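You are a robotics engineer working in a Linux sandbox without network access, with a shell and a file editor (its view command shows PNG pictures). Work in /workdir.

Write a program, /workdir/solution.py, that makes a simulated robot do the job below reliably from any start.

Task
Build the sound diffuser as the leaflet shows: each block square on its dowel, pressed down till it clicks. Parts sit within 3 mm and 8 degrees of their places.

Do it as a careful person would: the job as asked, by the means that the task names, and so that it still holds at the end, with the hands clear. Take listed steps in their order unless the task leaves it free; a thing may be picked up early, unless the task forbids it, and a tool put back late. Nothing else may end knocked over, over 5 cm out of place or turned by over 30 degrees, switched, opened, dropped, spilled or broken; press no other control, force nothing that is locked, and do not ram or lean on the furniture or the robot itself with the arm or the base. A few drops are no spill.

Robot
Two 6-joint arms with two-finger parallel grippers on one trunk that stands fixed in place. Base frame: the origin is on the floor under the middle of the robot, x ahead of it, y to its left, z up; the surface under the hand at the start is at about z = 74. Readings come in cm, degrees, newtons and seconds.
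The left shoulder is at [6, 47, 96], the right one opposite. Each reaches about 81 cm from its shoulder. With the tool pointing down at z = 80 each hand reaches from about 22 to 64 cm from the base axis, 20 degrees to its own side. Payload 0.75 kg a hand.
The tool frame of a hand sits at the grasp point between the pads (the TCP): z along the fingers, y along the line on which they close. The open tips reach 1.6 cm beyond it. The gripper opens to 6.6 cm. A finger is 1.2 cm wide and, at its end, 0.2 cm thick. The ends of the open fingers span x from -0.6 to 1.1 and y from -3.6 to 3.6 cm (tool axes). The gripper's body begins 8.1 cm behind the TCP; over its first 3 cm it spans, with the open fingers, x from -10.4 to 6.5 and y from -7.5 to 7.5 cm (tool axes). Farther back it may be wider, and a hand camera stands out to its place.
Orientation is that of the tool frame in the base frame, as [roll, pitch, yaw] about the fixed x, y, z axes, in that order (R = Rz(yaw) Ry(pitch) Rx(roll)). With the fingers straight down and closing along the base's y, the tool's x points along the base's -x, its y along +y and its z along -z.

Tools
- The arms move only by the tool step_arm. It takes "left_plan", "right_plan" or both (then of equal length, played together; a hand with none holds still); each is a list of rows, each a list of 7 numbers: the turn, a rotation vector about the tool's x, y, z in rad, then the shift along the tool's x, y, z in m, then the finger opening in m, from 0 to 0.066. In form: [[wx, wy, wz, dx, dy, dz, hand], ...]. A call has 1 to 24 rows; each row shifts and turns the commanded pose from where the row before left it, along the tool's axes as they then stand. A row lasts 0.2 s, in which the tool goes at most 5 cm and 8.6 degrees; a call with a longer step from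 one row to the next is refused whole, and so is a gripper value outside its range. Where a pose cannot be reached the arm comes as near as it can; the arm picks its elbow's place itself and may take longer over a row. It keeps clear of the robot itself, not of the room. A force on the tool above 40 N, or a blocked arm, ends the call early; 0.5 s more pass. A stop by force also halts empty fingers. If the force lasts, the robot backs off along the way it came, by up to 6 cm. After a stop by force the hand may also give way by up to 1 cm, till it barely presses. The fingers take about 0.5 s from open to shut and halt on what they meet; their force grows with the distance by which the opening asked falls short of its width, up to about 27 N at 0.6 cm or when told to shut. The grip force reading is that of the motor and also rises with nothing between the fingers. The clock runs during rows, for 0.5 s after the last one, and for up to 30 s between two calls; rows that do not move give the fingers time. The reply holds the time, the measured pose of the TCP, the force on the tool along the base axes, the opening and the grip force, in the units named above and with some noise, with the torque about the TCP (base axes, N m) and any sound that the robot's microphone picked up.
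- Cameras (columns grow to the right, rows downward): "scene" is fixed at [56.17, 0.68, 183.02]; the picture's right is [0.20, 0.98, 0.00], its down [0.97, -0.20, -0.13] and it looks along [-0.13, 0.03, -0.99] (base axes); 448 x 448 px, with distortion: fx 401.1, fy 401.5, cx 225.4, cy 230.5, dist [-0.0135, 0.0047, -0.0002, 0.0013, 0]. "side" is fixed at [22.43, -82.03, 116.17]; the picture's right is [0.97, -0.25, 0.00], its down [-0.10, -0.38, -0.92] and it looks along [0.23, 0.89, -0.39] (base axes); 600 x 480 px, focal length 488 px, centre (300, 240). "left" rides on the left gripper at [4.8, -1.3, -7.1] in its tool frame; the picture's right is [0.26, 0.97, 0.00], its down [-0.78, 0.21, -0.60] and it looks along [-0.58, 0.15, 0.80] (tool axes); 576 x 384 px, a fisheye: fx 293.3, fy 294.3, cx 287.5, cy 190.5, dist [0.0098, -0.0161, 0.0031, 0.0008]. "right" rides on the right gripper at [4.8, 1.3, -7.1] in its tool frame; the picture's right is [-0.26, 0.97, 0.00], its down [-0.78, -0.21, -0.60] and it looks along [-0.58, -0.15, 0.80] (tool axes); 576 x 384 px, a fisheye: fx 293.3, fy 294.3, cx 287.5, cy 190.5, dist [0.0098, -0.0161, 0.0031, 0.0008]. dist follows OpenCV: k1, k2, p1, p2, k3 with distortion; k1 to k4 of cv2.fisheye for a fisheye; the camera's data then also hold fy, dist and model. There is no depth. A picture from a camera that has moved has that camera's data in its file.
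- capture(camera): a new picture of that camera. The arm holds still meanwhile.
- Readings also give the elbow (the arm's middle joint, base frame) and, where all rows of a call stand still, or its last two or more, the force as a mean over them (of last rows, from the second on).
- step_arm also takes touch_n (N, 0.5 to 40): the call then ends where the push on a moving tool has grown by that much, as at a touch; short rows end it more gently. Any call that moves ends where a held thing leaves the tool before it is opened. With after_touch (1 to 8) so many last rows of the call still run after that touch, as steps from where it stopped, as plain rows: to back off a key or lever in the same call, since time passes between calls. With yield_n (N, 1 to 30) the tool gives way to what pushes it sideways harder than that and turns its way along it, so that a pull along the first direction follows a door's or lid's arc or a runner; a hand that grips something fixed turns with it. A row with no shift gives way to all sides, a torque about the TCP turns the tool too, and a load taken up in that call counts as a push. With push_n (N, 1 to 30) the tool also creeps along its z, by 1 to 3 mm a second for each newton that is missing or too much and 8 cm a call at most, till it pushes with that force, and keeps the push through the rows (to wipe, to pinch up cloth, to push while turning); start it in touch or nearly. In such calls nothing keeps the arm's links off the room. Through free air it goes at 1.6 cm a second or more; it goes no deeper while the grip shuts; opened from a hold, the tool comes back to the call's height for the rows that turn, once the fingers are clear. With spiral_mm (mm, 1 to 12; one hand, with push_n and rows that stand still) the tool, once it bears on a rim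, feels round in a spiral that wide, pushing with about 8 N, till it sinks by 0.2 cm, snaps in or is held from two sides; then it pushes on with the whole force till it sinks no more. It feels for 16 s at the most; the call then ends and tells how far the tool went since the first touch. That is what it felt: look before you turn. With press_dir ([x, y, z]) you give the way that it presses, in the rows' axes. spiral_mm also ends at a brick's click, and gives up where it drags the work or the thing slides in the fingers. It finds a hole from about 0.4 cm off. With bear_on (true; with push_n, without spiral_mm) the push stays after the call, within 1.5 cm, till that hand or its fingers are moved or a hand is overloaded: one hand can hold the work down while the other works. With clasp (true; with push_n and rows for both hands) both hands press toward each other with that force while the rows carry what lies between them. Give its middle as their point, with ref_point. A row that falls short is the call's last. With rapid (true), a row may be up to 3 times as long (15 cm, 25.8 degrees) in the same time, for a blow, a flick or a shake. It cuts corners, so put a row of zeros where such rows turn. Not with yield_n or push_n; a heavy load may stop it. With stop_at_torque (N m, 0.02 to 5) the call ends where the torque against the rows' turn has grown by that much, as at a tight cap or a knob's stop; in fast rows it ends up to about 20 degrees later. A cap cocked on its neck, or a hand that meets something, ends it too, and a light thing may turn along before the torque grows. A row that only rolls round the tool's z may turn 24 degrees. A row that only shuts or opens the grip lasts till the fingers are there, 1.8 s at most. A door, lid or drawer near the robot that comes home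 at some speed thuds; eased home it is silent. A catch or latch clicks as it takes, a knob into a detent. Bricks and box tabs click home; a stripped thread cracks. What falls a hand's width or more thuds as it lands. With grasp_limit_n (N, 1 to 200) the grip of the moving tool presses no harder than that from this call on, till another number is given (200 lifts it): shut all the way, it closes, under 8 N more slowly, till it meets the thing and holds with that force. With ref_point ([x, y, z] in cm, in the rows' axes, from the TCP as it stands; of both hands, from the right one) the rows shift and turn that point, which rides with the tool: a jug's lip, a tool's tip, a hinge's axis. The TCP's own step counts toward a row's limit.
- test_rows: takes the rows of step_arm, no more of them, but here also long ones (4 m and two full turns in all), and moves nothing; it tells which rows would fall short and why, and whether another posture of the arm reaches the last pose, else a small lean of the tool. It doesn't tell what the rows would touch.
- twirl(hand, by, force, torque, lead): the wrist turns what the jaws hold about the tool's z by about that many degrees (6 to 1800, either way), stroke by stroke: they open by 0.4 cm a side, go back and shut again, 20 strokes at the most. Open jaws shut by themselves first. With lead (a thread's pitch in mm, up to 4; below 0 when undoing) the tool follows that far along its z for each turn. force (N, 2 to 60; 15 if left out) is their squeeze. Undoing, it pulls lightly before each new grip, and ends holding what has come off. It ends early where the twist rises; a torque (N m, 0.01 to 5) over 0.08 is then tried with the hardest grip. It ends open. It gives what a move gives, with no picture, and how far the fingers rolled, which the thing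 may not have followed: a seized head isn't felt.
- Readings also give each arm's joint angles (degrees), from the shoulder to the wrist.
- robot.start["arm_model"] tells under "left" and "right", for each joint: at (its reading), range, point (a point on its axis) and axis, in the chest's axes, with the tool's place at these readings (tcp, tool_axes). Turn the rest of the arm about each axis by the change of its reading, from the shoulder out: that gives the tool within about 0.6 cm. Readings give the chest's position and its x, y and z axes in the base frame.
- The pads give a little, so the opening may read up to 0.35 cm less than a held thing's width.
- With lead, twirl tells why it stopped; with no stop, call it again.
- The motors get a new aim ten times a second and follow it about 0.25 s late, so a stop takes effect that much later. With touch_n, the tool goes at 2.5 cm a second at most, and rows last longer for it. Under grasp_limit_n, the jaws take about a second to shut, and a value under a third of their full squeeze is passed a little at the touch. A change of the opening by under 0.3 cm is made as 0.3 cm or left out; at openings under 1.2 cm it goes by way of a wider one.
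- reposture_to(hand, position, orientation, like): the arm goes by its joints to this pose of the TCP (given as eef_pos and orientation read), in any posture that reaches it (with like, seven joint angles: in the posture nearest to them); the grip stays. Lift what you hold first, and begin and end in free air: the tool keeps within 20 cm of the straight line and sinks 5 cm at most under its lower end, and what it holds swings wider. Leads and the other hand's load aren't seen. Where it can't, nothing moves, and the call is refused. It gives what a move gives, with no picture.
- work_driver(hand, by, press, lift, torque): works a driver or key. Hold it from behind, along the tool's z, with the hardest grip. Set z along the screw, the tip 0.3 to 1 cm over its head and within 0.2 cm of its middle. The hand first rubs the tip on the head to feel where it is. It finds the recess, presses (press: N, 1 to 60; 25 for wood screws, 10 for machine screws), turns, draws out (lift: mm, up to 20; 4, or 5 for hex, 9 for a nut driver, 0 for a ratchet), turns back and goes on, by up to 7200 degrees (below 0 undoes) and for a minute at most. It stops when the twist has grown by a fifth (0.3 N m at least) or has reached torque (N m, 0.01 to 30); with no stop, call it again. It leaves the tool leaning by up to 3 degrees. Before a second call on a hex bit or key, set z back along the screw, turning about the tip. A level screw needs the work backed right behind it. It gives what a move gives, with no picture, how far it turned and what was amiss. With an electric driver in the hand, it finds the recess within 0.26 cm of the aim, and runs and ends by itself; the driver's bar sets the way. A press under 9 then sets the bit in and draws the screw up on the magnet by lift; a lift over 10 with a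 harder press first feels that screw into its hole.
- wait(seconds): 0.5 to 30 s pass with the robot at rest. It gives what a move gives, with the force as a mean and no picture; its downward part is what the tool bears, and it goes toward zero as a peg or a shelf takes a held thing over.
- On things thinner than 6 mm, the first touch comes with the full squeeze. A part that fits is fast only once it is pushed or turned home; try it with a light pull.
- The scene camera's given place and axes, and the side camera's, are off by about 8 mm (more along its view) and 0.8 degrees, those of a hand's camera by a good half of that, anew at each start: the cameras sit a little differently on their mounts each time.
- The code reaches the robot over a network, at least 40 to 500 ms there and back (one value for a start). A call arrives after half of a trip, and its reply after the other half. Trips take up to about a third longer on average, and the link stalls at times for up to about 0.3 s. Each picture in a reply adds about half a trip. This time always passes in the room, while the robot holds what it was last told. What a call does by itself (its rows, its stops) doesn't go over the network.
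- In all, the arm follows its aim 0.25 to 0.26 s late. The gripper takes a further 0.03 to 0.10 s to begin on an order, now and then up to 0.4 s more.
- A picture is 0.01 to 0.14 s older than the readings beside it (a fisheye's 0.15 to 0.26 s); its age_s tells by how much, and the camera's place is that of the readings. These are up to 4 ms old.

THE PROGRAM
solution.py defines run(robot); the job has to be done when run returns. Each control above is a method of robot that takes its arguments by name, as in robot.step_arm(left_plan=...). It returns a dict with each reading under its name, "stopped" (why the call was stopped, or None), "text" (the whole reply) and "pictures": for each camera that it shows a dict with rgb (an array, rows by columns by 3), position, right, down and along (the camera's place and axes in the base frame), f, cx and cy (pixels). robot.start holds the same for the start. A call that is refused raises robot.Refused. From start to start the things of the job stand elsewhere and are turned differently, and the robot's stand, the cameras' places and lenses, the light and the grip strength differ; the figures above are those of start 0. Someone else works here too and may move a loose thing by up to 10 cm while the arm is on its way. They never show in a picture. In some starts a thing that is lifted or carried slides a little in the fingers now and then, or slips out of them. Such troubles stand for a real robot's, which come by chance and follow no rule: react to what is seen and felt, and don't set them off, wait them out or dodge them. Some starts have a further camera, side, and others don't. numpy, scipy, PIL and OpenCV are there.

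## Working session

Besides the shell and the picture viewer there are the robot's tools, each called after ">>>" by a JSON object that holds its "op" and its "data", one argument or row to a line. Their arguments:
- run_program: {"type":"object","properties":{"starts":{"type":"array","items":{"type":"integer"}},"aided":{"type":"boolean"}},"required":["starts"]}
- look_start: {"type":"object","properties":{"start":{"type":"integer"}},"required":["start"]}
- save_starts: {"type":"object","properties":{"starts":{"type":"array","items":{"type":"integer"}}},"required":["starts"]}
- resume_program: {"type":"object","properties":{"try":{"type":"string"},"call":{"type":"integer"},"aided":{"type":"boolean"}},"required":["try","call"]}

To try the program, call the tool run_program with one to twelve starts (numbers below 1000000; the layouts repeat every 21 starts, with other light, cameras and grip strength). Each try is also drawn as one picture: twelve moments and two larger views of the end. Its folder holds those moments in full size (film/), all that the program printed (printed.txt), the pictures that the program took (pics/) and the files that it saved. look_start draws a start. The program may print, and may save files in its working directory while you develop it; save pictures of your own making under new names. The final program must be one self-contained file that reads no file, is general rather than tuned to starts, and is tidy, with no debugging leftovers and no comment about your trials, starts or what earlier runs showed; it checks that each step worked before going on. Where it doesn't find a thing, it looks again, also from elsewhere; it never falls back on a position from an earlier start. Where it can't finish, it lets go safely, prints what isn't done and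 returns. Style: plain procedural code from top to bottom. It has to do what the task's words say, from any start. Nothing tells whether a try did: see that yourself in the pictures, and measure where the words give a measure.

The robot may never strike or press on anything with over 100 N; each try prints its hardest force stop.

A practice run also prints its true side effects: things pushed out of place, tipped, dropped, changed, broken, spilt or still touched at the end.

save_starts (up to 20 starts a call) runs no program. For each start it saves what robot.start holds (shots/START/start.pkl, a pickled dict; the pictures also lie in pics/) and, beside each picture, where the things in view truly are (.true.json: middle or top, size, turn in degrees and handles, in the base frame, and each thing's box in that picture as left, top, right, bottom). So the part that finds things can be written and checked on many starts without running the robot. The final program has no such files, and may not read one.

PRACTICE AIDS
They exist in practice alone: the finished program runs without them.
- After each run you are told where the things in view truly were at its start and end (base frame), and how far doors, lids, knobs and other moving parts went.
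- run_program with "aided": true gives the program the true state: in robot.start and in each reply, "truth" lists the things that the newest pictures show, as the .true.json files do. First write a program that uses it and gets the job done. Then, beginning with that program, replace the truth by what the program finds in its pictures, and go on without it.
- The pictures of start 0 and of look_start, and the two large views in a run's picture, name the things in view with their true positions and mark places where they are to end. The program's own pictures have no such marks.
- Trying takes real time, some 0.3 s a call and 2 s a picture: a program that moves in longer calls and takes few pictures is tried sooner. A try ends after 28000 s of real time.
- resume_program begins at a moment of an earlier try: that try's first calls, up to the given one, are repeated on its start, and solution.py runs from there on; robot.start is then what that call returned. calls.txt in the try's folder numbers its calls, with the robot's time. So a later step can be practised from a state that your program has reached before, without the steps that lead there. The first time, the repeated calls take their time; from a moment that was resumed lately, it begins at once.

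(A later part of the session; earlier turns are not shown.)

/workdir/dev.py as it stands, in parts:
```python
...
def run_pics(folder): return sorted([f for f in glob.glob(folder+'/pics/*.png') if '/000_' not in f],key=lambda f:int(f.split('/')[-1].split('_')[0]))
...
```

View /workdir/runs/026_start242/film.png

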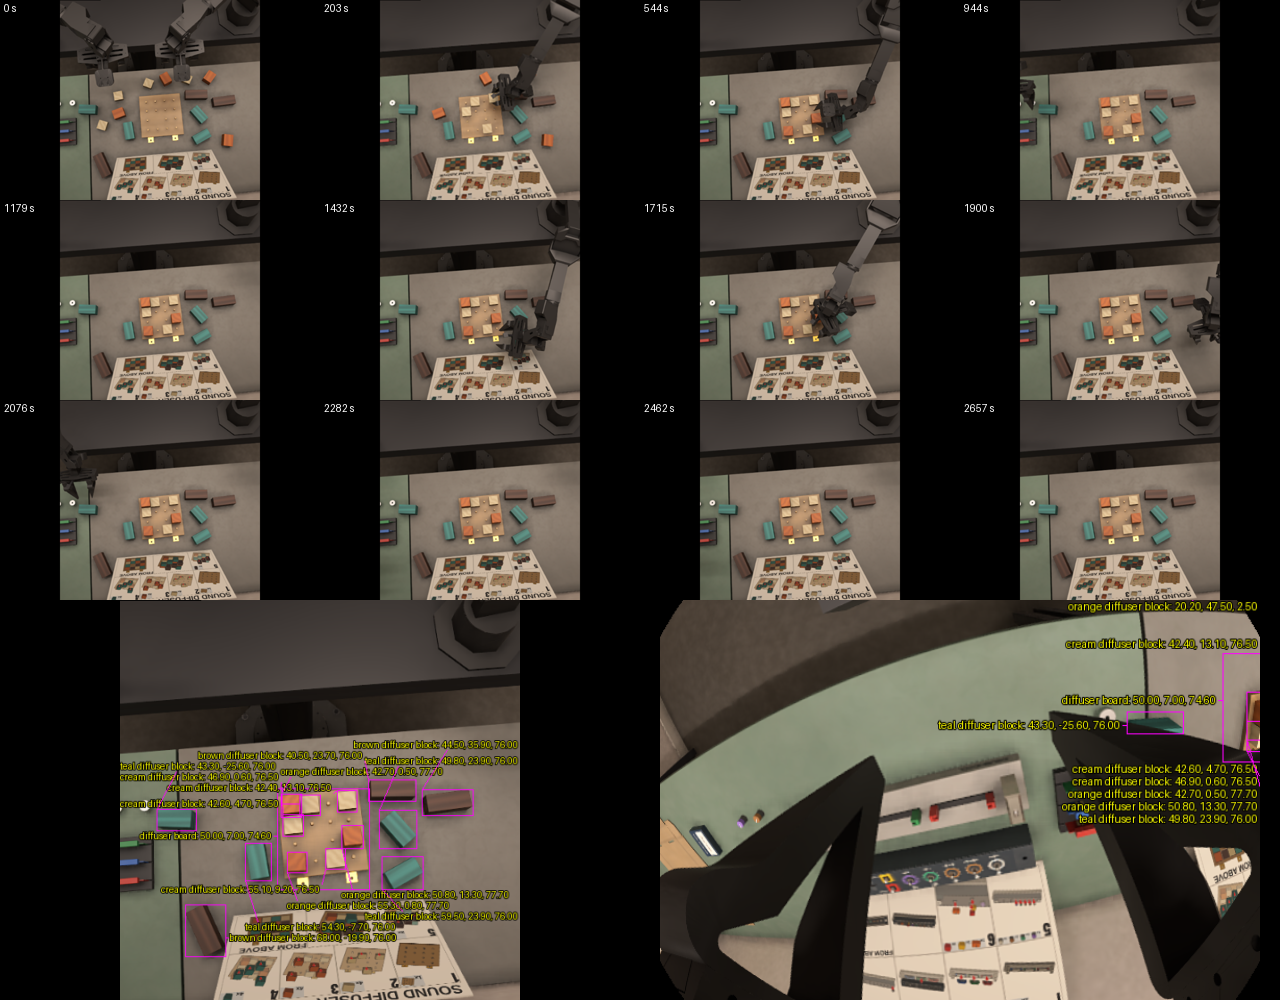

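View /workdir/runs/026_start243/film.png

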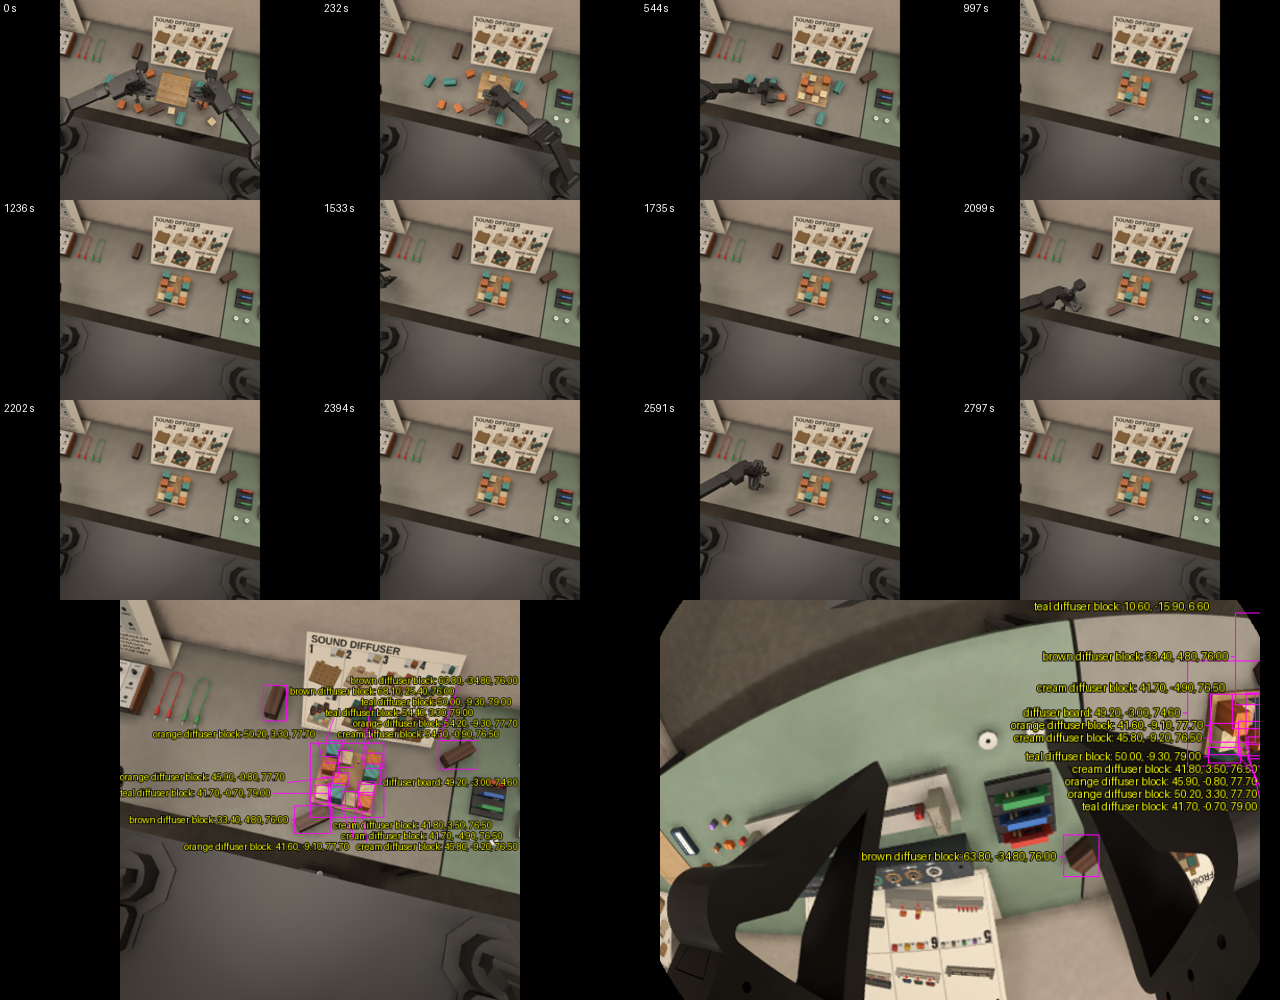

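```bash
cd /workdir && cat > t59.py <<'EOF'
# list the pictures of a final-build run with the tool place: folder a b
from dev import *
import sys
F=sys.argv[1];P=run_pics(F)
caps=[l.split() for l in open(F+'/calls.txt') if 'capture' in l]
for n in range(int(sys.argv[2]),min(int(sys.argv[3]),len(P))):
    j=json.load(open(P[n][:-4]+'.json'))
    print(n,P[n].split('/')[-1],'call',caps[n][0],'t',caps[n][1],np.round(j['position'],1))
EOF
python3 t59.py runs/026_start242 45 85; echo; python3 t59.py runs/026_start243 112 150; cat mont.py
```

```text
45 193_right.png call 165 t 247.4 [44.3  1.6 82.9]
46 195_right.png call 167 t 250.4 [43.9  1.2 81.4]
47 209_right.png call 180 t 264.3 [44.3  1.7 80.3]
48 212_right.png call 183 t 268.2 [44.2  1.6 83.6]
49 213_scene.png call 184 t 268.9 [ 64.1   3.7 175.6]
50 216_right.png call 187 t 277.3 [55.3 -2.2 92.3]
51 225_scene.png call 195 t 287.8 [ 64.1   3.7 175.6]
52 229_left.png call 199 t 299.6 [31.5 29.1 88.8]
53 235_left.png call 204 t 305.9 [31.8 28.6 87.2]
54 237_left.png call 206 t 311.3 [32.6 -1.3 83.5]
55 242_left.png call 211 t 316.1 [32.6 -1.2 81.5]
56 249_left.png call 217 t 321.4 [32.5 -1.3 80.2]
57 251_left.png call 219 t 323.2 [32.4 -0.9 80.4]
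58 254_left.png call 222 t 326.0 [32.6 -1.2 80.6]
59 270_left.png call 237 t 342.5 [32.7 -1.2 81.5]
60 271_scene.png call 238 t 343.4 [ 64.1   3.7 175.6]
61 274_left.png call 241 t 351.4 [34.8 13.1 88.3]
62 279_left.png call 246 t 357.8 [34.8 13.2 87. ]
63 285_scene.png call 251 t 366.2 [ 64.1   3.7 175.6]
64 287_scene.png call 253 t 371.0 [ 64.1   3.7 175.6]
65 290_right.png call 256 t 379.2 [34.  13.8 99.6]
66 295_right.png call 260 t 392.2 [ 28.4  17.6 100.4]
67 299_left.png call 264 t 405.8 [ 27.3  18.8 102.9]
68 301_left.png call 266 t 409.1 [ 40.1  16.9 102.9]
69 305_right.png call 269 t 418.8 [ 44.1 -14.4 102.8]
70 308_left.png call 272 t 427.0 [48.2 51.4 97.2]
71 311_left.png call 275 t 436.3 [ 41.1  -6.3 103.2]
72 315_left.png call 278 t 447.1 [62.2 23.8 95. ]
73 319_right.png call 282 t 459.1 [ 64.2 -42.   98. ]
74 323_right.png call 285 t 468.7 [ 54.6  -2.3 104.1]
75 326_left.png call 288 t 479.2 [56.1 35.2 87.5]
76 331_left.png call 293 t 485.5 [55.8 35.  85. ]
77 333_left.png call 295 t 490.7 [61.6 31.8 86.2]
78 339_left.png call 300 t 497.4 [61.7 31.5 88.1]
79 340_scene.png call 301 t 498.1 [ 64.1   3.7 175.6]
80 342_left.png call 303 t 502.0 [60.3 41.  90.1]
81 347_left.png call 308 t 508.7 [60.1 41.  87.3]
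82 350_left.png call 311 t 516.7 [49.  22.1 85.8]
83 355_left.png call 316 t 521.6 [49.  22.5 83.4]
84 362_left.png call 322 t 526.8 [49.1 22.5 82. ]

112 507_scene.png call 467 t 716.3 [ 14.   -2.7 182.7]
113 509_right.png call 469 t 721.1 [ 50.  -15.4  88.2]
114 514_right.png call 474 t 727.9 [ 50.  -15.2  86.3]
115 516_right.png call 476 t 731.5 [ 32.1 -20.7  87.1]
116 521_right.png call 481 t 739.5 [ 32.  -21.   88.1]
117 522_scene.png call 482 t 740.3 [ 14.   -2.7 182.7]
118 524_right.png call 484 t 744.0 [ 40.  -20.1  89.2]
119 529_right.png call 489 t 750.8 [ 40.2 -20.1  87. ]
120 531_right.png call 491 t 756.5 [ 48.6 -18.   91.5]
121 535_right.png call 495 t 760.6 [ 48.5 -17.9  89.5]
122 545_right.png call 505 t 770.2 [ 48.8 -17.9  87.1]
123 551_right.png call 511 t 775.8 [ 48.7 -17.9  85.7]
124 564_right.png call 523 t 790.1 [ 48.4 -18.1  87.1]
125 565_scene.png call 524 t 790.9 [ 14.   -2.7 182.7]
126 568_left.png call 527 t 800.1 [39.2 37.2 87.8]
127 573_left.png call 532 t 806.9 [39.6 36.7 86.7]
128 575_left.png call 534 t 811.9 [49.3 19.7 86.8]
129 580_left.png call 539 t 820.1 [49.  19.3 88.2]
130 581_scene.png call 540 t 820.9 [ 14.   -2.7 182.7]
131 584_left.png call 543 t 829.2 [50.7 17.  88.8]
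132 589_left.png call 548 t 836.0 [50.9 17.1 86.8]
133 594_scene.png call 553 t 847.1 [ 14.   -2.7 182.7]
134 597_scene.png call 556 t 854.7 [ 14.   -2.7 182.7]
135 599_right.png call 558 t 860.5 [27.2 -7.6 98.4]
136 601_right.png call 560 t 865.4 [ 32.6 -10.8  99.1]
137 603_right.png call 562 t 869.2 [ 34.3   0.9 102.5]
138 605_right.png call 564 t 872.7 [ 45.8 -11.6  98.8]
139 609_left.png call 568 t 885.5 [ 56.8  32.9 102.4]
140 615_right.png call 573 t 900.5 [ 58.8 -30.2  96.2]
141 620_left.png call 578 t 915.6 [64.7 47.  97.2]
142 622_left.png call 580 t 920.3 [26.9 54.8 93.7]
143 624_left.png call 582 t 925.1 [62.6 48.2 94.3]
144 627_right.png call 585 t 936.0 [ 69.7 -36.   95.8]
145 629_scene.png call 587 t 937.8 [ 14.   -2.7 182.7]
146 631_scene.png call 589 t 943.5 [ 14.   -2.7 182.7]
147 634_left.png call 592 t 951.0 [35.5 -8.4 97.6]
148 637_left.png call 595 t 962.9 [ 33.4 -11.9  99.3]
149 639_left.png call 597 t 968.7 [23.3  2.4 94. ]
import cv2, numpy as np, sys
def mont(files, cols, scale=1.0, out='v/m.png', crop=None):
    ims=[]
    for f in files:
        im=cv2.imread(f) if isinstance(f,str) else f
        if crop: im=im[crop[1]:crop[3],crop[0]:crop[2]]
        ims.append(cv2.resize(im,None,fx=scale,fy=scale,interpolation=cv2.INTER_CUBIC))
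    h=max(i.shape[0] for i in ims); w=max(i.shape[1] for i in ims)
    rows=(len(ims)+cols-1)//cols
    M=np.zeros((rows*h,cols*w,3),np.uint8)
    for k,i in enumerate(ims):
        M[k//cols*h:k//cols*h+i.shape[0],k%cols*w:k%cols*w+i.shape[1]]=i
    cv2.imwrite(out,M)
```

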